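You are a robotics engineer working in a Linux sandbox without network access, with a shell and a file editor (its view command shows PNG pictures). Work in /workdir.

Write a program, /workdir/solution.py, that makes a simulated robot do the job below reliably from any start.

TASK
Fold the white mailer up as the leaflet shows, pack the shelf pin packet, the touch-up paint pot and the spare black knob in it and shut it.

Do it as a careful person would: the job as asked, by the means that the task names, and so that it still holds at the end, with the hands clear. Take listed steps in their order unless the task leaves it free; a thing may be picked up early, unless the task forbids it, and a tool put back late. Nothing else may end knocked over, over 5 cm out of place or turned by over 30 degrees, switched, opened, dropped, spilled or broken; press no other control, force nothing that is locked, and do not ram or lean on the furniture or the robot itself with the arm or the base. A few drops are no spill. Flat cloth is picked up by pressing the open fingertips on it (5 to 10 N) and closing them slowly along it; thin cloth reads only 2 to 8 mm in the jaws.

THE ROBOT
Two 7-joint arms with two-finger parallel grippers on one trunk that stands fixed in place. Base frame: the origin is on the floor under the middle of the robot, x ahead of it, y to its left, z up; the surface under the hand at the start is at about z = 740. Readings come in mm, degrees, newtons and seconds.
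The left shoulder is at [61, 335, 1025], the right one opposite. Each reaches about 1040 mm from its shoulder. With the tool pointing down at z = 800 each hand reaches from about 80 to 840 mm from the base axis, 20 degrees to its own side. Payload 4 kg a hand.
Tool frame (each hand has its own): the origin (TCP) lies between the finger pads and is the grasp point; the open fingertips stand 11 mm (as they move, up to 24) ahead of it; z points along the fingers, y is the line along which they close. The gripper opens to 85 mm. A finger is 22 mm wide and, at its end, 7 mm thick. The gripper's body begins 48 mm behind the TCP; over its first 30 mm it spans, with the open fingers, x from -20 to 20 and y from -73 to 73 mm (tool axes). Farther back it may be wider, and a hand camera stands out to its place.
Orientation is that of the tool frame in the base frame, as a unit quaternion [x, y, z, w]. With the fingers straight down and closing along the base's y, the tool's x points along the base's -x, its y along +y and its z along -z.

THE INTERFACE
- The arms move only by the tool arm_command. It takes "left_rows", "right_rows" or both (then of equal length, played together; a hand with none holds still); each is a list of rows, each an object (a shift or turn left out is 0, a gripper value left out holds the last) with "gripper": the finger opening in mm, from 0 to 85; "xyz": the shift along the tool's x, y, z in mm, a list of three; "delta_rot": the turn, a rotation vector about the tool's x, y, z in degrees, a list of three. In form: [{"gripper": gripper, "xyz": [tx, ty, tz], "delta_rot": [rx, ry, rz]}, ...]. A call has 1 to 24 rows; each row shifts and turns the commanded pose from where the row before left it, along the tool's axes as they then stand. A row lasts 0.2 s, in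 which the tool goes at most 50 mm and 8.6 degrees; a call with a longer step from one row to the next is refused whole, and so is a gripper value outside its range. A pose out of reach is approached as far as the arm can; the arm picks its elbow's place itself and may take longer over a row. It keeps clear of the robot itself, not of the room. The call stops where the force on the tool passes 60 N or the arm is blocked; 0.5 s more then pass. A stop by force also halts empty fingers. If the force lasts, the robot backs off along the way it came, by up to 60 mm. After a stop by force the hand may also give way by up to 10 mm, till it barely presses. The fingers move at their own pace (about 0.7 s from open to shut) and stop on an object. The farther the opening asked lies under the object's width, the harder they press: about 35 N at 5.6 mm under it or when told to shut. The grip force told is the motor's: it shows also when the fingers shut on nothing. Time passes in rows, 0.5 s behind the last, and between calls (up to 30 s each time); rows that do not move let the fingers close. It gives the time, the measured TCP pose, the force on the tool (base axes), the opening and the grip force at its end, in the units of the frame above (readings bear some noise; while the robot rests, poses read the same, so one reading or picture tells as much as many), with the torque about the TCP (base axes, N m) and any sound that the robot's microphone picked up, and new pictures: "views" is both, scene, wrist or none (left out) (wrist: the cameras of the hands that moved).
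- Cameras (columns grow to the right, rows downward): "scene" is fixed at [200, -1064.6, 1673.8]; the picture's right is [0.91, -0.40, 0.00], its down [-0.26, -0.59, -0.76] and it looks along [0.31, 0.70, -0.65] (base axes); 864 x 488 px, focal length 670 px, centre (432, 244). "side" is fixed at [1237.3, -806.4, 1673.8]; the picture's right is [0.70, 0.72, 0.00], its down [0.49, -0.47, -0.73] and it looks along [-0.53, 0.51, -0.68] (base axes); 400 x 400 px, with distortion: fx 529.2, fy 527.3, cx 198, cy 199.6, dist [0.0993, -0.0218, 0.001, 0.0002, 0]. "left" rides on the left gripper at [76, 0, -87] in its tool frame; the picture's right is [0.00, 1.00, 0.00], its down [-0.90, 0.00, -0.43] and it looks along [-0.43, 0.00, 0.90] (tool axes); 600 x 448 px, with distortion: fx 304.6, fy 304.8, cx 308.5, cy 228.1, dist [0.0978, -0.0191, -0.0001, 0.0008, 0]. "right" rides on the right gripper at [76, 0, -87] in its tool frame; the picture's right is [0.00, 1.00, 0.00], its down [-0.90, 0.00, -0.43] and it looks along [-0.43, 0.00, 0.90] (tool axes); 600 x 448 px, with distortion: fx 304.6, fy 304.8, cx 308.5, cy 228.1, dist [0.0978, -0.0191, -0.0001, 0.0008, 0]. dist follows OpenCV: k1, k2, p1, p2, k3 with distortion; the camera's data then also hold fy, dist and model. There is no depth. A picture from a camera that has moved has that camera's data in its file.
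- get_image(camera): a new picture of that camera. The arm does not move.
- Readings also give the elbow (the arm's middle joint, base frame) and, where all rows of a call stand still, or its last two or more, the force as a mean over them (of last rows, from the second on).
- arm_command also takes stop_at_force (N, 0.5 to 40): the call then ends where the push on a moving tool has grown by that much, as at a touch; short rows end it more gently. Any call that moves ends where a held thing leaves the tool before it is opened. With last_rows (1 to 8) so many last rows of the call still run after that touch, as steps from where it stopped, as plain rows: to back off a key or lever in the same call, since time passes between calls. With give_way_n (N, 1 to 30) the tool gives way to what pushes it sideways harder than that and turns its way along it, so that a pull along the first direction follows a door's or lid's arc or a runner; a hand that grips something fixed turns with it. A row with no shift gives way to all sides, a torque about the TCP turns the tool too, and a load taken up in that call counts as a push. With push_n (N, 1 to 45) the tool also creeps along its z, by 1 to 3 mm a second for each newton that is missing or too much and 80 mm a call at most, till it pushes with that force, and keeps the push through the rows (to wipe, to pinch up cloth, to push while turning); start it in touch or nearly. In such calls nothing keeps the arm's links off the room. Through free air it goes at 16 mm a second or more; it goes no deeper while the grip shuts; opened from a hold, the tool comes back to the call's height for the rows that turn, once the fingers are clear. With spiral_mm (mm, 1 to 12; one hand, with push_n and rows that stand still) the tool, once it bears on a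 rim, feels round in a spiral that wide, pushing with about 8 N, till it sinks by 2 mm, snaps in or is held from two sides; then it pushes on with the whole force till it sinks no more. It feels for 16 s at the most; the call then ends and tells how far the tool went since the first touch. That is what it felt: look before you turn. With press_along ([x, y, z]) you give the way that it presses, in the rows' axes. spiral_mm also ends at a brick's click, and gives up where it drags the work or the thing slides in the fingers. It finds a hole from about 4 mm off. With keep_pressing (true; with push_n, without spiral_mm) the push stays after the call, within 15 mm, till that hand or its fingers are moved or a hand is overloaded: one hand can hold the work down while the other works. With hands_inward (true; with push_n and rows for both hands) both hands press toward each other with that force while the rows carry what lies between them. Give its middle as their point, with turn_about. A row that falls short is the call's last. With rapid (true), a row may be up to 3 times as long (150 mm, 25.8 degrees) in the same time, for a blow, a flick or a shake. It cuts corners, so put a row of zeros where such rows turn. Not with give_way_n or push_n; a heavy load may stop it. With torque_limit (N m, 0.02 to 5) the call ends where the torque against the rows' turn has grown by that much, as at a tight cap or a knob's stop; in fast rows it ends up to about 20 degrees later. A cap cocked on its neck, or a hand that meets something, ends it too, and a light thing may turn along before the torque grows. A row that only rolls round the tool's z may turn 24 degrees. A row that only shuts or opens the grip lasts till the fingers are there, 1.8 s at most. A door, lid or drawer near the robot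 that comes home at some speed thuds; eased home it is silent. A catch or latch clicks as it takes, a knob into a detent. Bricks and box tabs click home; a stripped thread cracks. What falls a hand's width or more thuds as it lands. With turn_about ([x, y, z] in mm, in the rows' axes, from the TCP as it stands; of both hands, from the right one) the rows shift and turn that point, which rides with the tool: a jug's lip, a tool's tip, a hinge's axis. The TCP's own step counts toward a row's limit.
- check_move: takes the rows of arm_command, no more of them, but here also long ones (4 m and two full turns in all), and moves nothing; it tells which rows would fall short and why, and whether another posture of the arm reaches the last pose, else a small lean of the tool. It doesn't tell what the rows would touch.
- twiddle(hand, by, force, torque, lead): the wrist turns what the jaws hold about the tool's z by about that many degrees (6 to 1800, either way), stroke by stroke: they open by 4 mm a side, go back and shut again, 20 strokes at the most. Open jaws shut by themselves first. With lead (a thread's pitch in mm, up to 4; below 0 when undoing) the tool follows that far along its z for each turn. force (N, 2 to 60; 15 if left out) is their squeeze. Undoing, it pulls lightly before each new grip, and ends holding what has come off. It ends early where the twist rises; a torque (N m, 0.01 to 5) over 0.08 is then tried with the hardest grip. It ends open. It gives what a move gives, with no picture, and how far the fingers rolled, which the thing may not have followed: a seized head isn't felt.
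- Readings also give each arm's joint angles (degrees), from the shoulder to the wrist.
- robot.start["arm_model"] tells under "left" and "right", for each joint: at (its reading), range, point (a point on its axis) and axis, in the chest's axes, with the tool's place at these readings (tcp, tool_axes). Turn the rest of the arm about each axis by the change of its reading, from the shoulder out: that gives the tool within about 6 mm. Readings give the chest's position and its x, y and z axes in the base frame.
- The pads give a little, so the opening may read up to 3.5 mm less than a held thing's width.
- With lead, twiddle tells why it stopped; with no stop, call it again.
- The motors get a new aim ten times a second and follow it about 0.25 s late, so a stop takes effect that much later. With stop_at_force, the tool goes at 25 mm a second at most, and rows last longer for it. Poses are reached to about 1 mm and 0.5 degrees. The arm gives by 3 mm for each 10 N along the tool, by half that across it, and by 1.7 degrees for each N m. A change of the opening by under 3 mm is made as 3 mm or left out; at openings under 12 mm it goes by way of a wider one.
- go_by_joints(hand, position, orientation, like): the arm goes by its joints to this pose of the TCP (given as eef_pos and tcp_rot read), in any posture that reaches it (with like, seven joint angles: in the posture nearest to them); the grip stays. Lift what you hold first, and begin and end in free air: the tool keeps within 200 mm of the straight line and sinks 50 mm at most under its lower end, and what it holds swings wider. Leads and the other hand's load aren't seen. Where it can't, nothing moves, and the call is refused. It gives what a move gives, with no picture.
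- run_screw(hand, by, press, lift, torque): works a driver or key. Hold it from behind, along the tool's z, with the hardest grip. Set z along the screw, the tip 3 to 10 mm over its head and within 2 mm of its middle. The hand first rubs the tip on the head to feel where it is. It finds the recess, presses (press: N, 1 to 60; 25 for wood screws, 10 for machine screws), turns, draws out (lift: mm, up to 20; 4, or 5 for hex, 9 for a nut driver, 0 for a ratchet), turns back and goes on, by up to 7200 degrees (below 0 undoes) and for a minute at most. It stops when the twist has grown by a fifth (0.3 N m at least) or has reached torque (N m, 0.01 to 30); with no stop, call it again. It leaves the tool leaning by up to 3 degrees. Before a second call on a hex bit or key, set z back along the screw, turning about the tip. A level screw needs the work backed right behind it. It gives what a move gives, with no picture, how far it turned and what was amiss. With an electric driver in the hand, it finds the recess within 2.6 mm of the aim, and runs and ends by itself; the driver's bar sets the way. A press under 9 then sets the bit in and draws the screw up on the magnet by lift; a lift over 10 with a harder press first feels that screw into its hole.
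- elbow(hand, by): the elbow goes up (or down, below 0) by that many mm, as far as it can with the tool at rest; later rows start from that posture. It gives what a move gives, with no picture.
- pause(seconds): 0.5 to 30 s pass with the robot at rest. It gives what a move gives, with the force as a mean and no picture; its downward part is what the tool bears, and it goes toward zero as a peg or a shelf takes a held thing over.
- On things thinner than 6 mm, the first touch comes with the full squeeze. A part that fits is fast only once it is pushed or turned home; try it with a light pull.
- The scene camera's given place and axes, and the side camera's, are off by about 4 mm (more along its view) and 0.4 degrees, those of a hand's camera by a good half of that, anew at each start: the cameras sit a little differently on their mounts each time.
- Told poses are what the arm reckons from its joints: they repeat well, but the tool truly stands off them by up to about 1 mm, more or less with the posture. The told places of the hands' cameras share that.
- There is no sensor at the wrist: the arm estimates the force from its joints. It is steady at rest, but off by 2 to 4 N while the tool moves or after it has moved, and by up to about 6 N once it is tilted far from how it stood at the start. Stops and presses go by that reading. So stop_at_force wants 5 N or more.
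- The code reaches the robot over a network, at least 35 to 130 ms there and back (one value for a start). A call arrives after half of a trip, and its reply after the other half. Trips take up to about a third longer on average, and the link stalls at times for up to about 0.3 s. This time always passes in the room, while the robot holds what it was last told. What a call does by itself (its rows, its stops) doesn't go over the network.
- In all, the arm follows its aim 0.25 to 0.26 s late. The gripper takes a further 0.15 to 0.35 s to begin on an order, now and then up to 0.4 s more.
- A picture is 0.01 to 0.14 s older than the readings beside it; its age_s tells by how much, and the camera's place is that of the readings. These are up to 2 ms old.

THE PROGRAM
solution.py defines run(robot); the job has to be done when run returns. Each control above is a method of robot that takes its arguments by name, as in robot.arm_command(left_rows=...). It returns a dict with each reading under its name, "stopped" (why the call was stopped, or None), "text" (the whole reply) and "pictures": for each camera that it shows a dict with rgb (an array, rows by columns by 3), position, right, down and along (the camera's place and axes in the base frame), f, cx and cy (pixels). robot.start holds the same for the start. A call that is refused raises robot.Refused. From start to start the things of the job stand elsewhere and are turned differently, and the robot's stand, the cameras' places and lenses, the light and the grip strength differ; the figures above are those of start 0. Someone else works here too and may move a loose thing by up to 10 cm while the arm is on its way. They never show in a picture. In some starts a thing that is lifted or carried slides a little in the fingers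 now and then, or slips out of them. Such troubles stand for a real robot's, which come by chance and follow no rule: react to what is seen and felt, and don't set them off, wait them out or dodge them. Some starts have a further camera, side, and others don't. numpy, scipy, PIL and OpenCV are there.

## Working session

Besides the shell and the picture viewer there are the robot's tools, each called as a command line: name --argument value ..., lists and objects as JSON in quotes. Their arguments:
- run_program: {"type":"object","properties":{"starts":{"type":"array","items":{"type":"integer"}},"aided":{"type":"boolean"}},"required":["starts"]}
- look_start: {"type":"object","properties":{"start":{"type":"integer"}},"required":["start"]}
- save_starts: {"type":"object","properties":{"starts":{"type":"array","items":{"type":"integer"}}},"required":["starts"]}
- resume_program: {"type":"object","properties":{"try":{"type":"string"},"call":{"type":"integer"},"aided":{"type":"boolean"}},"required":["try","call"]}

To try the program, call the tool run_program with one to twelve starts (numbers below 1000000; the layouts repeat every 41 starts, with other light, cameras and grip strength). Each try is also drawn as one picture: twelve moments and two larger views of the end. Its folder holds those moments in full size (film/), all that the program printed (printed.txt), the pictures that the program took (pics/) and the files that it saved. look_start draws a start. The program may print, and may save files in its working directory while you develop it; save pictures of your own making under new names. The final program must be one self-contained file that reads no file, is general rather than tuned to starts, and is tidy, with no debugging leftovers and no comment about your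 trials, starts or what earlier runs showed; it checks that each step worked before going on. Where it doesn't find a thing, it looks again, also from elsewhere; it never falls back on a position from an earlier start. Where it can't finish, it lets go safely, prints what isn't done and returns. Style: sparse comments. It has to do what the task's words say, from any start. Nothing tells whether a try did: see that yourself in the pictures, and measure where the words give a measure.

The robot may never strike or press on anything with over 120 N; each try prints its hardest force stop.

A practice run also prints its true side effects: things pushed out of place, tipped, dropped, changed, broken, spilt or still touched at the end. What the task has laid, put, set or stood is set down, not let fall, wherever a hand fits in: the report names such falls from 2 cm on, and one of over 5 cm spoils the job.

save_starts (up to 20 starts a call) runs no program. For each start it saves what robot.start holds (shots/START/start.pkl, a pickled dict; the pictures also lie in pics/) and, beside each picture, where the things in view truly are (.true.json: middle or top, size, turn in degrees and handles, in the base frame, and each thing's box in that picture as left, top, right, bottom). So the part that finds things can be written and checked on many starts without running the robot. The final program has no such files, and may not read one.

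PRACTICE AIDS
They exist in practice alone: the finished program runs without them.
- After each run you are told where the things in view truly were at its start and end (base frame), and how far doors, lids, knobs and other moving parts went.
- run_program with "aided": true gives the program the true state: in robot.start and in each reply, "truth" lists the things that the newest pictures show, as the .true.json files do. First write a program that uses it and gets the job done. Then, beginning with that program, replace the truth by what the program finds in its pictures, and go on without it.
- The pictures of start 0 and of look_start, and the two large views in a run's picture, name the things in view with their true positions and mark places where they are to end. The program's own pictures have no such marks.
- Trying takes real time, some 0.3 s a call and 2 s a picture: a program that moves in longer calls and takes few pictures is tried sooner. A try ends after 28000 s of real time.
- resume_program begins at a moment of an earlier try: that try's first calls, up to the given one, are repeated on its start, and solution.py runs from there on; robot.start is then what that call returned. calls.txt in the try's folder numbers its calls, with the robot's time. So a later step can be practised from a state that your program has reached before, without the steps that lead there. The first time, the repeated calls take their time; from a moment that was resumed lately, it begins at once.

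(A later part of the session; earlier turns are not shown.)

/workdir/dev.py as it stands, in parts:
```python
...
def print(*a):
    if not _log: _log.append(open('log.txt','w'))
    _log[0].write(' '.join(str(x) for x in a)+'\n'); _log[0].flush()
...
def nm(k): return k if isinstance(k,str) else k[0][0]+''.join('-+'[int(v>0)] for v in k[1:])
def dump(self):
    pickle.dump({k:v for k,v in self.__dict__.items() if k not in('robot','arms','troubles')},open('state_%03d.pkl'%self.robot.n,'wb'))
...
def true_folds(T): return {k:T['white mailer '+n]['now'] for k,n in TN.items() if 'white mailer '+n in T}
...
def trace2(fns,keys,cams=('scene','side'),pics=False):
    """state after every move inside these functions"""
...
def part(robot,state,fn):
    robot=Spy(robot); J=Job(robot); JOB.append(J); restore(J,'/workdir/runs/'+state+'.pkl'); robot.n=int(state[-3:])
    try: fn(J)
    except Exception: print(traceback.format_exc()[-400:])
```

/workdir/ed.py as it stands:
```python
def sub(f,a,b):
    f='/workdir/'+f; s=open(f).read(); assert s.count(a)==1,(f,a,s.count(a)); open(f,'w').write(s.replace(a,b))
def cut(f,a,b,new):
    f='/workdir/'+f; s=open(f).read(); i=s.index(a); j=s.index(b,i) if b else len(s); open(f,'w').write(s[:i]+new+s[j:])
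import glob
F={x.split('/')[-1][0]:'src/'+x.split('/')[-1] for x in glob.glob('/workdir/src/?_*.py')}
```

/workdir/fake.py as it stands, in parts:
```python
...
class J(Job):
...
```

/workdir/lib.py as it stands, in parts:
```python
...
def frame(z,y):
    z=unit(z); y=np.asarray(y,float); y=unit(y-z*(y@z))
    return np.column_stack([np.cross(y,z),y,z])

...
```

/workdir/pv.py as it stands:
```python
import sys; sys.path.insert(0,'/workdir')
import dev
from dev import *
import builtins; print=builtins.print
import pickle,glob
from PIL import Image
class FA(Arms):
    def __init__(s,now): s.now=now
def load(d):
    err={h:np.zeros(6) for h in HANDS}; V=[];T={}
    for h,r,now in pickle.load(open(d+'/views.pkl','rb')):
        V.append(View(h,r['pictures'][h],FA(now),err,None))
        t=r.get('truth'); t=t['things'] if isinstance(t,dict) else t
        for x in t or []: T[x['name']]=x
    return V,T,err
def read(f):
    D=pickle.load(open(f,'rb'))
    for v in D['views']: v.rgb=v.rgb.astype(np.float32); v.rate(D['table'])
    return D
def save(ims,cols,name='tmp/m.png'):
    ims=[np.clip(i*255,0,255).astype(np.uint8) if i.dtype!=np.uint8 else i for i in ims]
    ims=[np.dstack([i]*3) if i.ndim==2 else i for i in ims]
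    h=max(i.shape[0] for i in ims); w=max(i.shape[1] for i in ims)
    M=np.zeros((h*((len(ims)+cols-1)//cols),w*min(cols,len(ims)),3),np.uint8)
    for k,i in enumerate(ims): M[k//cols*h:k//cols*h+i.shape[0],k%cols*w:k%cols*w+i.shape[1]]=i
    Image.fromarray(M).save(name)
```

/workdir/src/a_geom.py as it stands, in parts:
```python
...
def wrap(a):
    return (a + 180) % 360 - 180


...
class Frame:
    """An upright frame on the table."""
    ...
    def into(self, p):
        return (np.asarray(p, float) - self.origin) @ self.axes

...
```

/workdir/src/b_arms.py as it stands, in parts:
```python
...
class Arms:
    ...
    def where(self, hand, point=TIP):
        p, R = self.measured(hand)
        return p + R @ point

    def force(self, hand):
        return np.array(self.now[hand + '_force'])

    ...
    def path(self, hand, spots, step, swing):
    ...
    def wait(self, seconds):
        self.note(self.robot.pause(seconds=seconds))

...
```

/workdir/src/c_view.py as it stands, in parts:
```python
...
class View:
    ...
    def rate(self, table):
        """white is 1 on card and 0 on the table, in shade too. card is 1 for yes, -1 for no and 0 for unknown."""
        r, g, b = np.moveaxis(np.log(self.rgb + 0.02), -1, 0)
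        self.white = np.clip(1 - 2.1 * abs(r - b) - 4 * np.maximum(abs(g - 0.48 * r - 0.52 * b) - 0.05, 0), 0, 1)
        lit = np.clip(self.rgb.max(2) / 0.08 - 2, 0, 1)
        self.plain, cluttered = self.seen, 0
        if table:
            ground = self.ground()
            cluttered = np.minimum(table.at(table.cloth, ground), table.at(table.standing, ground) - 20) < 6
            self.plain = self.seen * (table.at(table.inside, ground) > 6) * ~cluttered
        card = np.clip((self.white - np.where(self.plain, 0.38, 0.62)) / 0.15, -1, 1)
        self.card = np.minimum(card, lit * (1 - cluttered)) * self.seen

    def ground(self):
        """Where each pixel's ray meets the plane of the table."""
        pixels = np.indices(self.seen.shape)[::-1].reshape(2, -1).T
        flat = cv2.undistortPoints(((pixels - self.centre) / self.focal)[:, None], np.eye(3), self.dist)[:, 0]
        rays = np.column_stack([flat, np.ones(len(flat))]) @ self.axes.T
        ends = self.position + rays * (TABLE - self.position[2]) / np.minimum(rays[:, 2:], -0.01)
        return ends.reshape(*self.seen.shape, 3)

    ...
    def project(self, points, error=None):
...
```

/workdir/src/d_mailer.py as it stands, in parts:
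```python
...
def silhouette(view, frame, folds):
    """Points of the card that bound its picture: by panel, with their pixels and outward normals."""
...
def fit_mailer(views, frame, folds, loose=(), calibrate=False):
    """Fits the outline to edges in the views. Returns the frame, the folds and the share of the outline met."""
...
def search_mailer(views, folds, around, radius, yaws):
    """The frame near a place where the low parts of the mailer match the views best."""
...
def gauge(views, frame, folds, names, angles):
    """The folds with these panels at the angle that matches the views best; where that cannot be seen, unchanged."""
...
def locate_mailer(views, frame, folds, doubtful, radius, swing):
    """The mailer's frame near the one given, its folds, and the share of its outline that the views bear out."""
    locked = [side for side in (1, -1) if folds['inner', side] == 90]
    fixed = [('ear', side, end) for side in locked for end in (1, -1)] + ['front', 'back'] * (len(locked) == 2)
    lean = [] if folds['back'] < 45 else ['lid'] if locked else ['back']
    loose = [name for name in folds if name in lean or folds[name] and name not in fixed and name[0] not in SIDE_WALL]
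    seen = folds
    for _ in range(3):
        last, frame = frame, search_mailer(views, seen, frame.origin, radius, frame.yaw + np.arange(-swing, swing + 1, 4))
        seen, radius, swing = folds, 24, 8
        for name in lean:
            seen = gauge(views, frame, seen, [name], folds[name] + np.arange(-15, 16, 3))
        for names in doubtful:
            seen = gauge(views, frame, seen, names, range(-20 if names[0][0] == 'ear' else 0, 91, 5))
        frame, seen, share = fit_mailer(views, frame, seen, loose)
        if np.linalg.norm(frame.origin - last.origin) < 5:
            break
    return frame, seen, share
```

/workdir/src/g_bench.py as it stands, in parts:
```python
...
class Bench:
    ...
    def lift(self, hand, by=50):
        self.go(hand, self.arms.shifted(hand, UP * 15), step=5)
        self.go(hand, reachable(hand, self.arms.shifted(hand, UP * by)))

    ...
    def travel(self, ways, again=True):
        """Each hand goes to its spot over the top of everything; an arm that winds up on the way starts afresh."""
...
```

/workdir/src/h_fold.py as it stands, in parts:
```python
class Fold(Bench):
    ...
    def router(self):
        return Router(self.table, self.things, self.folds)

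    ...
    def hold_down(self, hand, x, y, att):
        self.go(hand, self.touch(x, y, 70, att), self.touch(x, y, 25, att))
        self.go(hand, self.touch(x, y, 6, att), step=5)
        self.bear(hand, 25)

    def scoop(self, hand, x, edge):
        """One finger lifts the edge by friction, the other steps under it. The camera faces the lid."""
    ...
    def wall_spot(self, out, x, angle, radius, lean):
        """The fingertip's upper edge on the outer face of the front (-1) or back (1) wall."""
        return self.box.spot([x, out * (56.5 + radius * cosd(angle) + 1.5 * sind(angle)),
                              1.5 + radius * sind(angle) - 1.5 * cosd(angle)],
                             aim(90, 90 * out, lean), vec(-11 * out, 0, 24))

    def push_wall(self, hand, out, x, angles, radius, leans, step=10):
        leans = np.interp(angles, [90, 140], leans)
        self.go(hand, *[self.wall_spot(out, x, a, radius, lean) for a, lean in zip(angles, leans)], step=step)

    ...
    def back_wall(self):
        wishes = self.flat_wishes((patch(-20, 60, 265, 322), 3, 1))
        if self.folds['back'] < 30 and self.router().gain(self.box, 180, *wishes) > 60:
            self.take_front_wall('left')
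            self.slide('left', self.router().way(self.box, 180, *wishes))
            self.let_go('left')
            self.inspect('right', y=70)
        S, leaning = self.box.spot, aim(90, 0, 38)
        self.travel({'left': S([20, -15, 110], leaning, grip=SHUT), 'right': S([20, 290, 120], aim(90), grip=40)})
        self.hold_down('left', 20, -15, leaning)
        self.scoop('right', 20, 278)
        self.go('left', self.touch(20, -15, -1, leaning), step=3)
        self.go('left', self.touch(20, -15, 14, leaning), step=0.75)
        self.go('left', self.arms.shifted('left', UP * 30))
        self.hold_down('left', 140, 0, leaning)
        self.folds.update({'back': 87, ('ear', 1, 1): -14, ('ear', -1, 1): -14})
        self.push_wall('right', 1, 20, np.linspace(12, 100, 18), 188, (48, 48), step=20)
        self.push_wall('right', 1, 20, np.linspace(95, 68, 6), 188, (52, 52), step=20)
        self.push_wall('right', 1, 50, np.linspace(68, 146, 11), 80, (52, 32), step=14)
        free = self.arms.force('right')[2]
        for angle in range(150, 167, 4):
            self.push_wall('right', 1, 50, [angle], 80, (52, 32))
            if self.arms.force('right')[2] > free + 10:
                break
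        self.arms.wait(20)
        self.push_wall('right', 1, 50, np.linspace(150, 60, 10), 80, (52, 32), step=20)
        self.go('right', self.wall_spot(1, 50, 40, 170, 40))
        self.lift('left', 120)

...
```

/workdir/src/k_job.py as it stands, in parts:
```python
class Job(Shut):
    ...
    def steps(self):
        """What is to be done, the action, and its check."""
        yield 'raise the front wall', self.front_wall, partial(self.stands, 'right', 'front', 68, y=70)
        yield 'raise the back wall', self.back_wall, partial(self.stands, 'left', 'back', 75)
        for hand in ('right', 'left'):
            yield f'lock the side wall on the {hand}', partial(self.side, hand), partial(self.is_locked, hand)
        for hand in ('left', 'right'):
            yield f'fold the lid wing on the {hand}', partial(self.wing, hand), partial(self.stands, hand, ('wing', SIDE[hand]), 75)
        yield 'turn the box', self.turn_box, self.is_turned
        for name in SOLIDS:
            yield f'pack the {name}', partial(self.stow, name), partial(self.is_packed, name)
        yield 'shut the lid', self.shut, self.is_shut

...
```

resume_program --try "093_start11" --call 92 --aided true

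```text
start 11: the program ran to its end; ended at 353 s after 129 calls; force stops 0; side effects: none; picture: runs/101_start11/film.png
truly, at the start (base frame, mm): white mailer middle [497.0, -114.0, 741.0], turned -82.0 degrees; shelf pin packet middle [713.0, 190.0, 750.0], turned 58.0 degrees; white mailer inside top [501.0, -113.0, 743.0], turned -82.0 degrees; touch-up paint pot middle [641.0, 102.0, 755.0], turned -179.0 degrees; spare black knob middle [583.0, 137.0, 752.0], turned -2.0 degrees; white mailer right outer wall middle [513.0, -230.0, 741.0], turned to -0.0 degrees (shut 90.0, open 0.0); white mailer right back ear middle [596.0, -211.0, 741.0], turned to 0.0 degrees (shut 90.0, open 0.0); white mailer right wall top middle [517.0, -263.0, 741.0], turned to 0.0 degrees (shut 90.0, open 0.0); white mailer back wall middle [583.0, -102.0, 741.0], turned to -0.0 degrees (shut 90.0, open 0.0); white mailer right front ear middle [428.0, -234.0, 741.0], turned to -0.0 degrees (shut 90.0, open 0.0); white mailer front wall middle [412.0, -125.0, 741.0], turned to 0.0 degrees (shut 90.0, open 0.0); white mailer right inner wall middle [521.0, -295.0, 741.0], turned to 0.0 degrees (shut 90.0, open 0.0); white mailer right lid wing middle [680.0, -189.0, 741.0], turned to 0.0 degrees (shut 90.0, open 0.0); white mailer lid middle [666.0, -91.0, 741.0], turned to -0.0 degrees (shut 90.0, open 0.0); white mailer left outer wall middle [481.0, 3.0, 741.0], turned to -0.0 degrees (shut 90.0, open 0.0); white mailer left back ear middle [566.0, 7.0, 741.0], turned to 0.0 degrees (shut 90.0, open 0.0)
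truly, at the end (base frame, mm): white mailer middle [509.0, -12.0, 742.0], turned -178.0 degrees; shelf pin packet middle [713.0, 190.0, 750.0], turned 58.0 degrees; white mailer inside top [509.0, -16.0, 743.0], turned -178.0 degrees; touch-up paint pot middle [641.0, 102.0, 755.0], turned -179.0 degrees; spare black knob middle [583.0, 137.0, 752.0], turned -2.0 degrees; white mailer right lid wing middle [413.0, -69.0, 856.0], turned to 0.5 degrees (shut 90.0, open 0.0); white mailer right back ear middle [404.0, -81.0, 770.0], turned to -22.1 degrees (shut 90.0, open 0.0); white mailer right wall top middle [359.0, -18.0, 742.0], turned to -0.1 degrees (shut 90.0, open 0.0); white mailer right inner wall middle [326.0, -19.0, 742.0], turned to 0.7 degrees (shut 90.0, open 0.0); white mailer right outer wall middle [391.0, -16.0, 742.0], turned to 0.0 degrees (shut 90.0, open 0.0); white mailer right front ear middle [397.0, 46.0, 769.0], turned to 0.1 degrees (shut 90.0, open 0.0); white mailer lid middle [511.0, -65.0, 855.0], turned to 1.5 degrees (shut 90.0, open 0.0); white mailer tuck flap middle [511.0, -61.0, 936.0], turned to 0.8 degrees (shut 90.0, open 0.0); white mailer back wall middle [511.0, -68.0, 771.0], turned to 91.0 degrees (shut 90.0, open 0.0); white mailer front wall middle [507.0, 51.0, 770.0], turned to 77.6 degrees (shut 90.0, open 0.0); white mailer left lid wing middle [610.0, -61.0, 856.0], turned to 0.4 degrees (shut 90.0, open 0.0)
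truly, parts that move: white mailer right outer wall turns from 90 (shut) to 0 (open) degrees: -0 at the start, -1.3 to 0.7 on the way, 0 at the end; white mailer right back ear turns from 90 (shut) to 0 (open) degrees: 0 at the start, -43.8 to 0.4 on the way, -22.1 at the end; white mailer right wall top turns from 90 (shut) to 0 (open) degrees: 0 at the start, -0.7 to 2.8 on the way, -0.1 at the end; white mailer back wall turns from 90 (shut) to 0 (open) degrees: -0 at the start, -0 to 152 on the way, 91 at the end; white mailer right front ear turns from 90 (shut) to 0 (open) degrees: -0 at the start, -0 to 0.1 on the way, 0.1 at the end; white mailer front wall turns from 90 (shut) to 0 (open) degrees: 0 at the start, 0 to 78.2 on the way, 77.6 at the end; white mailer right inner wall turns from 90 (shut) to 0 (open) degrees: 0 at the start, 0 to 1.3 on the way, 0.7 at the end; white mailer right lid wing turns from 90 (shut) to 0 (open) degrees: 0 at the start, 0 to 0.5 on the way, 0.5 at the end
```

```bash
cd /workdir && ./L | cut -c1-200 | awk 'NR%3==1 || (NR>22 && NR<42)'
```

```text
  S#119 104 pt [ 20.4 241.6  39.5] F [ 0. -1.  1.] box [ -2.1 -19.3   2. ] 0  back=8 lid=6 tuck=2 e++=0
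  S#125 104 pt [ 20.5 224.   87.6] F [-0.  0. -1.] box [ -2.1 -20.3   4. ] 0 1 back=16 lid=12 tuck=4 e++=0
  S#132 104 pt [ 20.2 194.6 128.5] F [-0. -2. -1.] box [ -2.2 -24.3  10. ] 1 3 back=29 lid=11 tuck=3 e++=0
  S#138 104 pt [ 19.3 156.1 161.4] F [ 1. -1.  1.] box [ -2.2 -24.3   6. ] 1 2 back=44 lid=11 tuck=3 e++=0
  S#144 104 pt [ 19.3 109.4 181.8] F [-0. -1.  0.] box [ -3.2 -24.3   2. ] 1  back=59 lid=11 tuck=3 e++=0
  S#150 104 pt [ 19.6  58.9 189.2] F [ 2. -1.  1.] box [ -3.2 -24.3   2. ] 1  back=76 lid=10 tuck=3 e++=0
  S#156 104 pt [ 19.4  41.9 189. ] F [-1. -2.  0.] box [ -3.2 -24.3   2. ] 1  back=82 lid=8 tuck=2 e++=0
  S#162 104 pt [ 19.6  94.7 185.7] F [-0. -1.  1.] box [ -3.2 -24.3   2. ] 1  back=68 lid=5 tuck=2 e++=0
  S#164 104 pt [ 19.2 111.4 181.1] F [ 0. -2.  0.] box [ -3.2 -24.3   2. ] 1  back=63 lid=5 tuck=2 e++=0
  S#166 104 pt [ 19.6 127.6 174.9] F [ 0. -1.  1.] box [ -3.2 -24.3   2. ] 1  back=59 lid=4 tuck=2 e++=0
  S#168 104 pt [49.2 86.9 74.4] F [ 1. -1.  1.] box [ -3.2 -24.3   2. ] 1  back=55 lid=3 tuck=1 e++=0
  S#170 104 pt [49.  77.7 78.7] F [ 0. -0.  0.] box [ -3.2 -24.3   2. ] 1  back=60 lid=3 tuck=1 e++=0
  S#172 104 pt [49.6 66.9 80.7] F [-1. -0. -0.] box [ -3.2 -24.3   2. ] 1  back=67 lid=3 tuck=1 e++=0
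  S#174 104 pt [49.3 56.2 81.8] F [-0. -0.  0.] box [ -3.2 -24.3   2. ] 1  back=74 lid=3 tuck=1 e++=0
  S#176 104 pt [49.3 45.6 80.9] F [-0. -0.  0.] box [ -3.2 -24.3   2. ] 1  back=82 lid=3 tuck=1 e++=0
  S#178 104 pt [49.3 35.4 78.9] F [1. 1. 2.] box [ -3.2 -24.3   2. ] 1  back=89 lid=3 tuck=1 e++=0
  S#180 104 pt [49.2 24.1 75.1] F [ 0. -0.  2.] box [ -3.2 -24.3   2. ] 1  back=98 lid=3 tuck=1 e++=0
  S#182 104 pt [49.4 15.3 69.9] F [1. 1. 1.] box [ -3.2 -24.3   2. ] 1  back=106 lid=3 tuck=1 e++=0
  S#184 104 pt [49.4  6.  64. ] F [1. 1. 1.] box [ -3.2 -24.3   2. ] 1  back=115 lid=3 tuck=1 e++=0
  S#186 104 pt [49.  -1.7 56.6] F [1. 1. 1.] box [ -3.2 -24.3   2. ] 1  back=124 lid=3 tuck=1 e++=0
  S#188 104 pt [49.5 -9.7 48.2] F [ 0. -1.  4.] box [ -3.2 -24.3   2. ] 1  back=134 lid=3 tuck=1 e++=0
  S#190 104 pt [ 50.2 -11.7  43.9] F [ 0. -1.  4.] box [ -3.2 -24.3   2. ] 1  back=138 lid=3 tuck=1 e++=-4
  S#192 104 pt [ 49.1 -13.8  40.7] F [1. 2. 7.] box [ -3.2 -24.3   2. ] 1  back=142 lid=3 tuck=1 e++=-10
  S#194 104 pt [ 49.6 -15.4  38.4] F [ 2.  3. 12.] box [ -3.2 -24.3   1. ] 1  back=144 lid=3 tuck=1 e++=-15
  S#196 104 pt [ 49.7 -17.3  36. ] F [ 3.  5. 19.] box [ -3.2 -24.3   1. ] 1  back=147 lid=3 tuck=1 e++=-22
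  S#200 104 pt [ 50.6 -11.2  42.8] F [-0. -2.  1.] box [ -3.2 -25.3   2. ] 2  back=139 lid=2 tuck=1 e++=-22
  S#202 104 pt [50.8 -3.5 53.8] F [ 1. -2. -0.] box [ -3.2 -25.3   2. ] 2  back=126 lid=2 tuck=1 e++=-22
  S#206 104 pt [51.  18.2 71.6] F [ 0. -2.  2.] box [ -3.2 -25.3   2. ] 2  back=103 lid=2 tuck=1 e++=-22
  S#212 104 pt [50.7 58.4 82. ] F [ 1. -1. -1.] box [ -3.2 -25.3   2. ] 2  back=91 lid=2 tuck=1 e++=-22
  S#218 104 pt [51.1 97.7 69.5] F [ 1. -2.  1.] box [ -3.2 -25.3   2. ] 2  back=91 lid=2 tuck=1 e++=-22
```

```bash
cd /workdir && cat tmp/t11.py; cat > tmp/t17.py <<'E'
from pv import *
for f in sys.argv[1:]:
    D=read('runs/'+f+'.pkl'); V=D['views']; m=D['T']['white mailer']; Tb=Frame(*m['centre'][:2],TABLE,m['yaw'])
    s0=dev.search_mailer; f0=dev._fit
    def s(*a):
        r=s0(*a); print(' search',Tb.into(r.origin),wrap(r.yaw-Tb.yaw)); return r
    def ft(*a,**k):
        r=f0(*a,**k); print(' fit',Tb.into(r[0].origin),round(r[2],2),{nm(k):round(v) for k,v in r[1].items() if v}); return r
    dev.search_mailer=s; dev.fit_mailer=ft
    print(f,Tb.into(D['box'].origin)); dev.locate_mailer(V,D['box'],D['folds'],D['panels'],120,40)
    dev.search_mailer=s0
E
./R tmp/t17.py 093_start11/read_148 093_start11/read_168 093_start11/read_222; ls runs/*/read_*.pkl | wc -l
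```

```text
from pv import *
import time
from multiprocessing import Pool
np.set_printoptions(precision=0)
N=int(sys.argv[1])
def one(f):
    D=read(f); T=D['T']; m=T['white mailer']; tf=true_folds(T); V=D['views']; rng=np.random.default_rng(1)
    doubt=[[p] if not isinstance(p,list) else p for p in D['panels']]
    def e(B): return vec(*(B.origin[:2]-m['centre'][:2]),wrap(B.yaw-m['yaw']))
    t=time.time(); B,F,q=locate_mailer(V,D['box'],D['folds'],doubt,120,40); t=time.time()-t
    o=f"{f[5:-4].replace('start','').replace('read_','')} e{e(B)} q{q:.2f} t{t:.1f} "+' '.join(f"{nm(g[0])}={F[g[0]]:.0f}/{tf.get(g[0],-99):.0f}" for g in doubt)
    for k in range(N):
        a=rng.uniform(0,360); P=Frame(*(vec(*m['centre'][:2],TABLE)+heading(a)*rng.uniform(30,100)),m['yaw']+rng.uniform(-25,25))
        B,F,q=locate_mailer(V,P,D['folds'],doubt,120,40); er=e(B)
        o+=' .' if np.hypot(*er[:2])<4 and abs(er[2])<2.5 and q>.6 else f' [{np.hypot(*er[:2]):.0f},{er[2]:.0f} q{q:.2f}]'
    return o
fs=sum([sorted(glob.glob(p)) for p in sys.argv[2:]],[])
for o in Pool(2).imap(one,fs): print(o)
093_start11/read_148 [-1.  3.  0.]
 search [-9. 11.  0.] 4.0
 fit [-26.5   2.7   0. ] 0.86 {'front': 87, 'back': 99, 'e+-': -16, 'e++': -14, 'e--': 10, 'e-+': -18}
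 search [-14.5  10.7   0. ] 5.207673292538914
 fit [-18.7   9.5   0. ] 0.73 {'front': 82, 'back': 101, 'e+-': -16, 'e++': -14, 'e--': 11, 'e-+': -20}
 search [-14.7   9.5   0. ] 3.4662945185384046
 fit [-29.5   1.7   0. ] 0.81 {'front': 88, 'back': 98, 'e+-': -16, 'e++': -14, 'e--': 11, 'e-+': -19}
093_start11/read_168 [-2.2  2.   0. ]
 search [-14.2  10.    0. ] 4.0
 fit [-12.5   0.3   0. ] 0.74 {'front': 90, 'back': 93, 'e+-': -16, 'e++': -14, 'e--': 95, 'e-+': 95}
 search [-8.5  0.3  0. ] 0.09914434311428977
 fit [-30.2   0.8   0. ] 0.65 {'front': 89, 'back': 93, 'e+-': -16, 'e++': -14, 'e--': 95, 'e-+': 95}
 search [-18.2   0.8   0. ] 0.36090659296178274
 fit [-30.4   2.4   0. ] 0.65 {'front': 87, 'back': 93, 'e+-': -16, 'e++': -14, 'e--': 95, 'e-+': 95}
093_start11/read_222 [-4.  2.  0.]
 search [-8. 10.  0.] 4.0
 fit [-10.7   0.6   0. ] 0.96 {'front': 90, 'back': 98, 'e+-': -16, 'e++': -14, 'e--': 92, 'e-+': 92}
 search [-10.7   8.6   0. ] 4.158719478722674
 fit [-10.4   0.6   0. ] 0.96 {'front': 90, 'back': 98, 'e+-': -16, 'e++': -14, 'e--': 92, 'e-+': 92}
468
```

```bash
cd /workdir && cat > tmp/t18.py <<'E'
from pv import *
from multiprocessing import Pool
np.set_printoptions(precision=1)
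def one(f):
    try:
        D=read(f); T=D['T']; m=T['white mailer']; tf=true_folds(T); V=D['views']
    except Exception as e: return None
    if m.get('tilt',0)>5: return None
    doubt=[[p] if not isinstance(p,list) else p for p in D['panels']]
    Tb=Frame(*m['centre'][:2],TABLE,m['yaw'])
    B,F,q=locate_mailer(V,D['box'],D['folds'],doubt,120,40)
    return f[5:-4].replace('start','').replace('read_',''),vec(*Tb.into(B.origin)[:2],wrap(B.yaw-Tb.yaw)),q,[(nm(g[0]),F[g[0]],tf.get(g[0])) for g in doubt]
fs=sum([sorted(glob.glob(p)) for p in sys.argv[2:]],[])
R=[r for r in Pool(2).imap(one,fs) if r]; pickle.dump(R,open(sys.argv[1],'wb'))
E=np.array([r[1] for r in R]); print(len(R),'median',np.median(abs(E),0),'p90',np.percentile(abs(E),90,0),'q',np.percentile([r[2] for r in R],[5,25,50]).round(2).tolist())
for n,e,q,g in R:
    if abs(e[:2]).max()>3.2 or abs(e[2])>2 or q<.7 or any(t is not None and abs(min(a,90)-min(t,90))>22 and k[0]!='e' for k,a,t in g): print(n,e,'%.2f'%q,*[f'{k}={a:.0f}/{t}' for k,a,t in g])
E
export OMP_NUM_THREADS=1; time ./R tmp/t18.py tmp/base.pkl 'runs/08[05]*/read_*.pkl' 'runs/093*/read_*.pkl'
./R - <<'E'
from ed import *
sub(F['c'],"            self.plain = self.seen * (table.at(table.inside, ground) > 6) * ~cluttered\n","            self.plain = self.seen * (table.at(table.inside, ground) > 6) * ~(cluttered & (self.white > 0.38))\n")
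E
time ./R tmp/t18.py tmp/new.pkl 'runs/08[05]*/read_*.pkl' 'runs/093*/read_*.pkl'
```

```text
299 median [0.8 0.9 0.2] p90 [4.3 2.4 0.7] q [0.5, 0.92, 0.96]
080_7/128 [-4.   0.7 -0.1] 0.80 e--=-23/-20.8 e-+=-16/-13.5
080_7/251 [-3.2  0.9 -0.3] 0.92 o+=85/89.6
085_10/124 [-0.7 -1.4 -0. ] 0.65 back=97/96.4
085_15/314 [ 1.   2.3 -0.3] 0.91 o-=35/5.9
085_15/328 [-32.5  -1.7   0.8] 0.49
085_15/337 [-10.4  -0.   -0.3] 0.64
085_15/346 [-0.6  2.2 -0.3] 0.87 o-=35/7.0
085_15/360 [-1.   2.1 -0.4] 0.70
085_15/369 [-10.4   0.5  -0.1] 0.63
085_15/402 [5.2 1.3 0.3] 0.86 o-=35/7.0
085_22/211 [  32.   72. -144.] 0.00 o-=20/90.3
085_22/218 [  95.9   93.6 -162.3] 0.06 o-=15/90.3
085_6/317 [ 0.5 -0.5  0.6] 0.85 o+=25/0.2
085_6/330 [34.9  3.5 -0.7] 0.30
085_6/337 [28.8  2.  -0.4] 0.50
085_6/347 [47.6  2.2  0.2] 0.46 o+=52/4.8
085_6/354 [45.2  4.1 -0.7] 0.47 o+=50/4.8
085_6/367 [40.8  6.1 -0.4] 0.00
085_6/374 [40.6  1.5 -0.8] 0.33
085_6/384 [50.9  3.6 -0.4] 0.52 o+=60/4.8
085_6/391 [43.5  7.2 -1.9] 0.72 o+=55/4.8
085_6/404 [29.   5.5 -1.5] 0.48
085_6/411 [37.6  1.9 -0.2] 0.46
085_6/427 [42.9  5.1 -0.4] 0.46 o+=55/4.6
085_6/434 [46.3  8.9 -2.7] 0.69 o+=52/4.6
085_6/447 [55.8 -2.5  3.2] 0.38
085_6/454 [33.9  1.9  0.1] 0.35
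085_6/464 [46.8  4.6 -0.5] 0.52 o+=52/4.5
085_6/471 [41.8  8.4 -1.5] 0.77 o+=55/4.5
093_11/148 [-29.5   1.7   0.9] 0.81 e--=11/0.0 e-+=-19/-13.1
093_11/168 [-30.4   2.4   0.9] 0.65 e--=95/88.4 e-+=95/86.5
093_11/178 [-0.2  0.4 -0.3] 0.66 o-=0/0.0
093_11/193 [-38.5   4.4   0.1] 0.64 e--=92/88.2 e-+=92/86.3
093_11/222 [-10.4   0.6   0.2] 0.96 e--=92/88.2 e-+=92/86.3
093_11/252 [-36.9   2.9   0.5] 0.61 e--=92/88.1 e-+=92/86.2
093_11/277 [-4.7 -0.2 -0.1] 0.81 e--=92/88.1 e-+=92/86.1
093_6/213 [ 4.2  2.1 -0.7] 0.85 o-=85/89.5
093_8/061 [-1.3  0.6  0.2] 0.90 front=15/83.8
093_8/211 [10.2  4.   0. ] 0.00 o-=75/90.0
093_8/218 [-119.4  -69.7   -1.3] 0.10 o-=90/90.0
299 median [0.8 0.9 0.2] p90 [4.3 2.3 0.6] q [0.49, 0.92, 0.96]
080_7/128 [-4.   0.7 -0.1] 0.80 e--=-23/-20.8 e-+=-16/-13.5
080_7/251 [-3.2  0.9 -0.3] 0.92 o+=85/89.6
085_10/124 [-0.7 -1.4 -0. ] 0.65 back=97/96.4
085_15/314 [ 1.   2.3 -0.3] 0.91 o-=35/5.9
085_15/328 [-32.5  -1.7   0.8] 0.49
085_15/337 [-10.4  -0.   -0.3] 0.64
085_15/346 [-0.6  2.2 -0.3] 0.87 o-=35/7.0
085_15/360 [-1.   2.1 -0.4] 0.70
085_15/369 [-10.4   0.5  -0.1] 0.63
085_15/402 [5.2 1.3 0.3] 0.86 o-=35/7.0
085_22/211 [  32.   72. -144.] 0.00 o-=20/90.3
085_22/218 [  92.4   88.5 -163.1] 0.05 o-=15/90.3
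085_6/317 [-0.9  0.6  0.4] 0.80 o+=25/0.2
085_6/330 [29.2  2.5 -0.1] 0.54
085_6/337 [31.3  1.7 -0.1] 0.46
085_6/347 [47.6  2.2  0.2] 0.46 o+=52/4.8
085_6/354 [45.   3.5 -0.3] 0.48 o+=50/4.8
085_6/367 [31.1 -1.4  1.8] 0.38
085_6/374 [41.4  2.3 -0.6] 0.42
085_6/384 [40.2  4.4  0.1] 0.47 o+=55/4.8
085_6/391 [54.2  5.8 -1.4] 0.61 o+=65/4.8
085_6/404 [55.   1.   0.6] 0.37
085_6/411 [39.1  2.  -0.4] 0.47
085_6/427 [55.8  4.  -0.3] 0.44 o+=65/4.6
085_6/434 [46.3  5.1 -1. ] 0.56 o+=52/4.6
085_6/447 [31.1 -1.9  2.7] 0.41
085_6/454 [37.7  2.2 -0.1] 0.44
085_6/464 [46.8  4.7 -0.5] 0.55 o+=52/4.5
085_6/471 [55.4  7.6 -1.8] 0.71 o+=65/4.5
093_11/148 [-17.2   2.    0.9] 0.77 e--=6/0.0 e-+=-20/-13.1
093_11/168 [-15.2   0.4   0.1] 0.69 e--=95/88.4 e-+=95/86.5
093_11/178 [-0.2  0.4 -0.3] 0.66 o-=0/0.0
093_11/193 [-5.2  0.2 -0.2] 0.96 e--=92/88.2 e-+=92/86.3
093_11/222 [-6.4  0.5  0.1] 0.94 e--=92/88.2 e-+=92/86.3
093_11/252 [-5.6  0.6  0.1] 0.94 e--=92/88.1 e-+=92/86.2
093_11/277 [-4.8 -0.3 -0.1] 0.80 e--=92/88.1 e-+=92/86.1
093_6/213 [ 4.2  2.1 -0.7] 0.85 o-=85/89.5
093_8/061 [-1.3  0.6  0.2] 0.90 front=15/83.8
093_8/211 [10.2  4.   0. ] 0.00 o-=75/90.0
093_8/218 [-119.4  -69.7   -1.3] 0.10 o-=90/90.0
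real	0m52.260s
user	1m38.821s
sys	0m3.481s

real	0m54.599s
user	1m43.549s
sys	0m3.137s
```

```bash
cd /workdir && ./R tmp/t17.py 093_start11/read_148 093_start11/read_222 | cut -c1-80; cat > tmp/t16.py <<'E'
from pv import *
ims=[]
for f in sys.argv[1:]:
    D=read('runs/'+f+'.pkl'); V=D['views']; doubt=[[p] if not isinstance(p,list) else p for p in D['panels']]
    B,F,q=locate_mailer(V,D['box'],D['folds'],doubt,120,40); m=D['T']['white mailer']; Tb=Frame(*m['centre'][:2],TABLE,m['yaw'])
    for v in V:
        c=np.clip(v.project(B.origin),(250,100),(390,348)).astype(int)
        for src in (v.rgb*200,np.dstack([v.white*200]*3)):
            im=np.ascontiguousarray(np.clip(cv2.resize(src,None,fx=2,fy=2),0,255).astype(np.uint8))
            for fr,fo,col in ((Tb,{**F,**true_folds(D['T'])},(0,0,255)),(B,F,(255,0,0))):
                pts,px,n=silhouette(v,fr,fo)
                for p,ok in zip(px,v.read(v.plain,px+5*n)>.99): cv2.circle(im,tuple(int(c) for c in p*2+.5),1,col if ok else (0,255,0),-1)
            ims.append(im[2*c[1]-160:2*c[1]+160,2*c[0]-380:2*c[0]+420])
save(ims,2)
E
./R tmp/t16.py 093_start11/read_148 093_start11/read_222
```

```text
093_start11/read_148 [-1.  3.  0.]
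 search [-17.  11.   0.] 4.0
 fit [-17.2   2.    0. ] 0.78 {'front': 88, 'back': 98, 'e+-': -16, 'e++': -14, 
 search [-17.2   6.    0. ] 0.944261248340581
 fit [-17.2   2.    0. ] 0.77 {'front': 88, 'back': 98, 'e+-': -16, 'e++': -14, 
093_start11/read_222 [-4.  2.  0.]
 search [-12.  10.   0.] 4.0
 fit [-6.4  0.5  0. ] 0.94 {'front': 90, 'back': 101, 'e+-': -16, 'e++': -14, 'e
```

View /workdir/tmp/m.png

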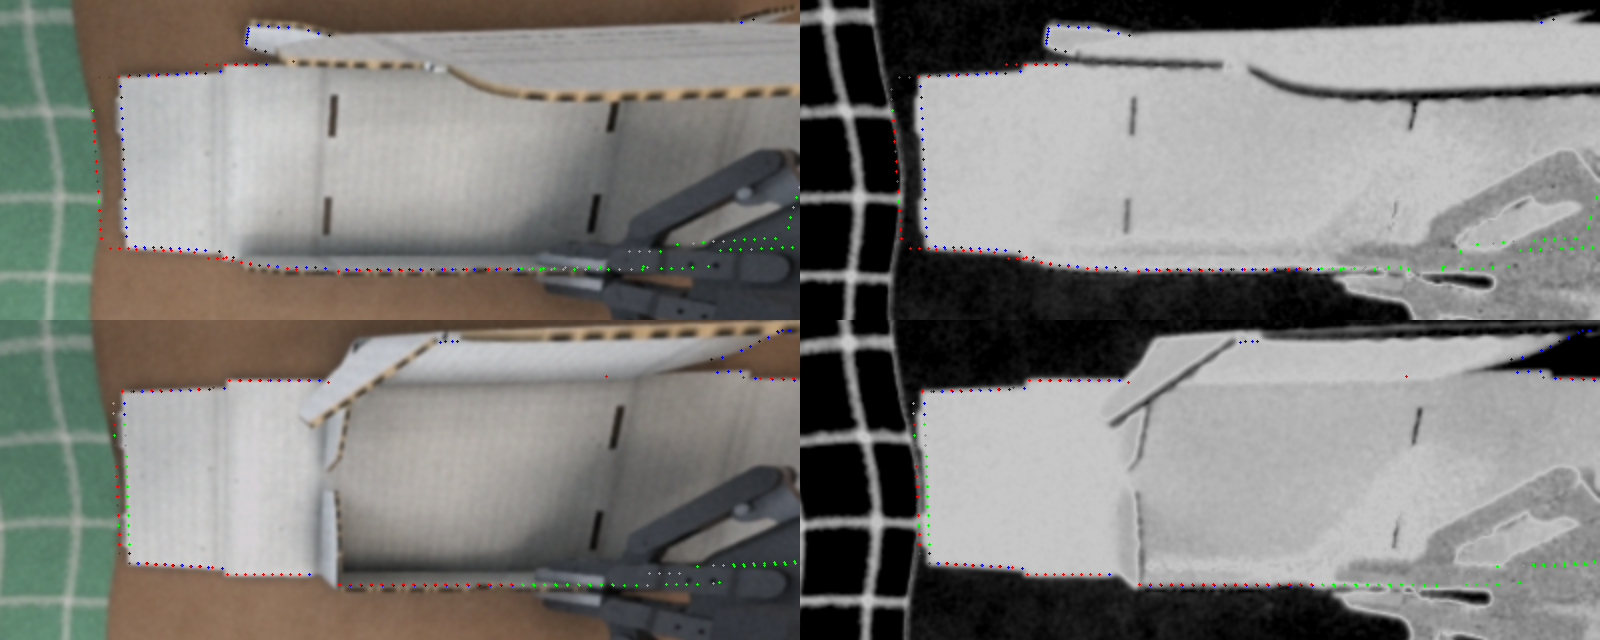

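```bash
cd /workdir && ./R - <<'E'
from ed import *
cut(F['c'],"        self.plain, cluttered = self.seen, 0","    def ground(self):",'''        self.plain, cluttered = self.seen, 0
        if table:
            ground = self.ground()
            # The cloth's hem and checks would pass for card.
            self.white = np.where(table.at(table.cloth, ground) < 12, ndimage.grey_opening(self.white, 9), self.white)
            cluttered = table.at(table.standing, ground) < 26
            self.plain = self.seen * (table.at(table.inside, ground) > 6) * ~cluttered
        card = np.clip((self.white - np.where(self.plain, 0.38, 0.62)) / 0.15, -1, 1)
        self.card = np.minimum(card, lit * (1 - cluttered)) * self.seen

''')
cut(F['d'],"    seen = folds\n    for _ in range(3):","    return frame, seen, share",'''
    def refine(place):
        seen = folds
        for name in lean:
            seen = gauge(views, place, seen, [name], folds[name] + np.arange(-15, 16, 3))
        for names in doubtful:
            seen = gauge(views, place, seen, names, range(-20 if names[0][0] == 'ear' else 0, 91, 5))
        return fit_mailer(views, place, seen, loose)

    fits, seen = [refine(frame)], folds
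    for _ in range(3):
        last = frame
        fits.append(refine(search_mailer(views, seen, frame.origin, radius, frame.yaw + np.arange(-swing, swing + 1, 4))))
        (frame, seen, _), radius, swing = fits[-1], 24, 8
        if np.linalg.norm(frame.origin - last.origin) < 5:
            break
''')
sub(F['d'],"    return frame, seen, share","    return max(fits, key=lambda fit: fit[2])")
E
tail -28 src/d_mailer.py; export OMP_NUM_THREADS=1; ./R tmp/t18.py tmp/new.pkl 'runs/08[05]*/read_*.pkl' 'runs/093*/read_*.pkl' | grep -v '085_6/[34]'
```

```text
        return sum((view.card * shape(view, frame, trial)).sum() for view in views) - 2 * change

    return max([folds] + [{**folds, **dict.fromkeys(names, angle)} for angle in angles], key=score)


def locate_mailer(views, frame, folds, doubtful, radius, swing):
    """The mailer's frame near the one given, its folds, and the share of its outline that the views bear out."""
    locked = [side for side in (1, -1) if folds['inner', side] == 90]
    fixed = [('ear', side, end) for side in locked for end in (1, -1)] + ['front', 'back'] * (len(locked) == 2)
    lean = [] if folds['back'] < 45 else ['lid'] if locked else ['back']
    loose = [name for name in folds if name in lean or folds[name] and name not in fixed and name[0] not in SIDE_WALL]

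    def refine(place):
        seen = folds
        for name in lean:
            seen = gauge(views, place, seen, [name], folds[name] + np.arange(-15, 16, 3))
        for names in doubtful:
            seen = gauge(views, place, seen, names, range(-20 if names[0][0] == 'ear' else 0, 91, 5))
        return fit_mailer(views, place, seen, loose)

    fits, seen = [refine(frame)], folds
    for _ in range(3):
        last = frame
        fits.append(refine(search_mailer(views, seen, frame.origin, radius, frame.yaw + np.arange(-swing, swing + 1, 4))))
        (frame, seen, _), radius, swing = fits[-1], 24, 8
        if np.linalg.norm(frame.origin - last.origin) < 5:
            break
    return max(fits, key=lambda fit: fit[2])
299 median [0.8 0.8 0.3] p90 [2.2 2.3 0.6] q [0.77, 0.92, 0.95]
080_3/065 [-0.1  2.  -0.3] 0.95 front=15/89.2
080_7/128 [-3.9  0.7 -0.1] 0.81 e--=-23/-20.8 e-+=-15/-13.5
080_7/251 [-3.2  0.8 -0.3] 0.90 o+=85/89.6
085_10/080 [-0.   0.6  0.1] 0.91 front=15/88.5
085_10/203 [4.1 0.7 0.1] 0.92 o-=85/89.5
085_15/095 [0.9 0.7 0.1] 0.93 front=15/88.9
085_15/314 [ 1.   2.3 -0.3] 0.91 o-=35/5.9
085_15/346 [-0.6  2.2 -0.3] 0.87 o-=35/7.0
085_15/402 [ 1.8  2.6 -0.1] 0.91 o-=40/7.0
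085_22/211 [ -84.  -68. -180.] 0.00 o-=90/90.3
085_22/218 [ 207.3   75.8 -168.1] 0.09 o-=20/90.3
093_11/168 [-3.6  0.1 -0. ] 0.78 e--=95/88.4 e-+=95/86.5
093_11/178 [-0.2  0.4 -0.3] 0.66 o-=0/0.0
093_11/193 [-4.9  0.2 -0.2] 0.95 e--=92/88.2 e-+=92/86.3
093_11/203 [ 1.1  0.6 -0.3] 0.69 o-=15/0.2
093_11/208 [ 2.4  0.2 -0.1] 0.64 o-=5/0.2
093_11/252 [-4.3  0.5  0.1] 0.88 e--=92/88.1 e-+=92/86.2
093_11/277 [-4.1 -0.3 -0.1] 0.81 e--=92/88.1 e-+=92/86.1
093_6/213 [ 4.2  2.1 -0.7] 0.85 o-=85/89.5
093_8/061 [-1.3  0.6  0.2] 0.90 front=15/83.8
093_8/089 [-0.9  1.   0.1] 0.94 front=15/92.7
093_8/211 [-85.8 -52.    0. ] 0.00 o-=90/90.0
093_8/218 [-119.4  -69.7   -1.3] 0.10 o-=90/90.0
```

```bash
cd /workdir && ./R - <<'E'
from ed import *
cut(F['h'],"        S, leaning = self.box.spot, aim(90, 0, 38)","        self.go('right', self.wall_spot(1, 50, 40, 170, 40))",'''        S, upright = self.box.spot, aim(270, 270, 15)
        self.travel({'left': S([20, -8, 110], upright, grip=SHUT), 'right': S([20, 290, 120], aim(90), grip=40)})
        self.hold_down('left', 20, -8, upright)
        self.scoop('right', 20, 278)
        self.push_wall('right', 1, 20, np.linspace(12, 98, 18), 188, (48, 48), step=20)
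        self.push_wall('right', 1, 20, np.linspace(93, 63, 7), 188, (52, 52), step=20)
        self.folds.update({'back': 87, ('ear', 1, 1): -14, ('ear', -1, 1): -14})
        # The holder makes way for the lid. Then the finger draws outward as it pushes, lest the lid's crease buckle.
        self.lift('left', 50)
        self.hold_down('left', 140, 0, aim(270, 0, 38))
        self.push_wall('right', 1, 50, np.linspace(63, 146, 12), np.linspace(72, 82, 12), (52, 32), step=14)
        free = self.arms.force('right')[2]
        for angle in range(150, 167, 4):
            self.push_wall('right', 1, 50, [angle], 82, (52, 32))
            if self.arms.force('right')[2] > free + 10:
                break
        self.arms.wait(20)
        self.push_wall('right', 1, 50, np.linspace(150, 60, 10), 82, (52, 32), step=20)
''')
sub(F['h'],'''        leans = np.interp(angles, [90, 140], leans)
        self.go(hand, *[self.wall_spot(out, x, a, radius, lean) for a, lean in zip(angles, leans)], step=step)''','''        way = np.broadcast(angles, radius, np.interp(angles, [90, 140], leans))
        self.go(hand, *[self.wall_spot(out, x, *stage) for stage in way], step=step)''')
sub(F['k'],"partial(self.stands, 'right', 'front', 68, y=70)","partial(self.stands, 'right', 'front', 68, y=70, also=[(0, -60, 400)])")
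E
sed -n 1,200p fake.py | head -70; OMP_NUM_THREADS=1 timeout 500 ./R fake.py | tail -30
```

```text
"""kinematics-only robot"""
import glob,pickle,traceback,collections,sys
for f in sorted(glob.glob('/workdir/src/[a-z]_*.py')): exec(compile(open(f).read(),f,'exec'),globals())
np.set_printoptions(suppress=True,linewidth=200,precision=0)
M=pickle.load(open('/workdir/shots/5/start.pkl','rb'))['arm_model']; C0=vec(0,0,1024.7)
RNG=np.array(M['left']['range'])
def skew(a): return np.array([[0,-a[2],a[1]],[a[2],0,-a[0]],[-a[1],a[0],0]])
PRE={h:[(np.array(p),np.array(a),skew(a),skew(a)@skew(a),q0) for p,a,q0 in zip(m['point'],m['axis'],m['at'])] for h,m in M.items()}
I3=np.eye(3)
def fk(h,q):
    R=I3; t=C0; P=[];Ax=[]
    for (p,a,K,K2,q0),qi in zip(PRE[h],q):
        P.append(R@p+t); Ax.append(R@a); th=math.radians(qi-q0)
        r=I3+math.sin(th)*K+(1-math.cos(th))*K2; t=t+R@(p-r@p); R=R@r
    return R@M[h]['tcp']+t,R@np.array(M[h]['tool_axes']).T,np.array(P),np.array(Ax)
def step(h,q,p,R,like=None):
    p0,R0,P,Ax=fk(h,q); D=R@R0.T
    e=np.r_[(p-p0)/300,Rotation.from_matrix(D).as_rotvec()]
    J=np.vstack([np.cross(Ax,p0-P).T/300,Ax.T]); W=np.ones(7)
    for _ in range(3):
        Ji=(W[:,None]*J.T)@np.linalg.inv((J*W)@J.T+2e-4*np.eye(6)); d=Ji@e
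        if like is not None: d+=0.2*(np.eye(7)-Ji@J)@np.radians(like-q)
        d=np.degrees(d); d*=min(1,8/max(abs(d).max(),1e-9))
        bad=((q+d<RNG[:,0])|(q+d>RNG[:,1]))&(W>0)
        if not bad.any(): break
        W[bad]=0
    return np.clip(q+d,*RNG.T),np.linalg.norm(e[:3])*300+np.linalg.norm(e[3:])*200
def who(): return '/'.join([f.name for f in traceback.extract_stack() if '/src/' in f.filename and f.name not in('go','move','note','<lambda>','ease','achieve')][1:4])
class Fake:
    Refused=type('Refused',(Exception,),{})
    def __init__(s):
        s.q={h:np.array(M[h]['at']) for h in HANDS}; s.w=dict.fromkeys(HANDS,85); s.cmd={h:fk(h,s.q[h])[:2] for h in HANDS}; s.start=s.reply(); s.ev=[]; s.settles=0; s.extra=[]; s.step=''
    def reply(s,text=''):
        r={'text':text,'stopped':None}
        for h in HANDS:
            p,R,P,_=fk(h,s.q[h]); r.update({h+'_eef_pos':p,h+'_tcp_rot':Rotation.from_matrix(R).as_quat(),h+'_force':[0,0,0],h+'_gripper_width':(s.w[h]+6 if s.w[h]>15 else 3),h+'_joint angles':s.q[h].tolist(),h+'_elbow':P[3]})
        return r
    def arm_command(s,**k):
        text='heard: click, click\n' if 'lock_wall' in who() else ''
        for h in HANDS:
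            p,R=s.cmd[h]; Q=[]; worst=0
            for row in k.get(h+'_rows',[]):
                s.w[h]=row.get('gripper',s.w[h]); d=R@row['xyz']; rv=np.array(row.get('delta_rot',[0,0,0]),float); n=1+int(np.linalg.norm(d)/15+np.linalg.norm(rv)/4)
                r=turn(rv/n,1)
                for i in range(n):
                    p=p+d/n; R=R@r
                    for it in range(25):
                        s.q[h],e=step(h,s.q[h],p,R)
                        if e<(25 if it==0 else 1): break
                    else: worst=max(worst,e)
                    Q.append(s.q[h])
            s.cmd[h]=p,R
            if worst>3: text+=f'{h} hand out of reach\n'; s.cmd[h]=fk(h,s.q[h])[:2]
            if Q: s.ev.append((s.step,who(),h,np.array(Q),worst,fk(h,s.q[h])[2][3]))
        return s.reply(text)
    def pause(s,**k): return s.reply()
    def go_by_joints(s,hand,position,orientation,like):
        q=np.array(like,float); R=Rotation.from_quat(orientation).as_matrix(); s.settles+=1; s.extra+=[f's{s.step}{hand[0]}:'+who()]*('travel' in [f.name for f in traceback.extract_stack()])
        for i in range(60): q,e=step(hand,q,np.array(position),R,np.array(like,float) if i<50 else None)
        s.q[hand]=q; s.cmd[hand]=fk(hand,q)[:2]; return s.reply()
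class J(Job):
    def view(self,hand): return None
    def read_mailer(self,views,panels=(),*a,**k): return True
    def bear(self,hand,f): self.go(hand,self.arms.shifted(hand,-5*UP))
    def drag(self,router,frames):
        self.k=0; Job.drag(self,router,frames); f=frames[self.k-2]; self.drags+=1; r=np.random.randn(3)*(5,5,2.5); self.box=Frame(*(f.origin+(*r[:2],0)),f.yaw+r[2])
    drags=0
    def stroke(self,*a):
        s=Job.stroke(self,*a); self.k=max(self.k,len(s)); return s
    def seek(self,name): self.look('left',self.things[name].origin,330*UP)
  0 s1 j7 left hold_down [  94.    55.6   36.7   94.8   15.9   22.4 -174.7] 0
0 settles 24 
  13 s1 j7 left hold_down [ 101.4   57.8   41.1   92.7    7.    29.1 -174.8] 0
13 settles 24 
  15 s1 j7 left hold_down [  92.3   52.9   41.2  108.    16.4   12.4 -174.7] 0
15 settles 24 
  21 s1 j7 left hold_down [ 102.8   46.9   45.1  110.3   14.1   20.  -174.9] 0
21 settles 24 
  22 s1 j7 left hold_down [ 104.9   50.2   44.5  101.3    8.9   28.  -173.5] 0
22 settles 24 
  28 s1 j7 left hold_down [ 101.7   50.    42.4   99.6   11.4   28.1 -174.3] 0
28 settles 24 
  3 s1 j7 left hold_down [ 102.9   49.8   43.5  101.2   10.4   27.  -173.5] 0
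3 settles 24 
  8 s1 j7 left hold_down [  86.4   44.9   41.6  111.9   22.7   10.9 -171.2] 0
  8 s9 j7 left pick/travel [  60.8   49.4    6.2   50.2   -8.4   42.8 -174.2] 0
8 settles 21 
  7 s1 j7 left hold_down [  97.9   49.6   40.8   99.3   13.6   26.3 -173.4] 0
7 settles 24 
  12 s1 j7 left hold_down [ 108.7   45.    50.   120.5   13.2   14.  -175. ] 0
12 settles 21 
```

```bash
cd /workdir && ./R - <<'E'
from ed import *
sub(F['h'],"aim(270, 0, 38))","aim(90, 0, 38))")
E
OMP_NUM_THREADS=1 timeout 500 ./R fake.py | grep -v settles | tail; cat > solution.py <<'E'
import sys; sys.path.insert(0,'/workdir'); import dev
from dev import *
def run(robot):
    dev.AIDED=1
    trace2(('back_wall','push_wall'),['back','lid','tuck','front',('ear',1,1)],('scene',))
    def f(J):
        J.router().__class__.gain=lambda *a:0
        J.back_wall()
    dev.part(robot,'093_start11/state_092',f)
E
```

```text
  8 s9 j7 left pick/travel [  60.8   49.4    6.2   50.2   -8.4   42.8 -174.2] 0
```

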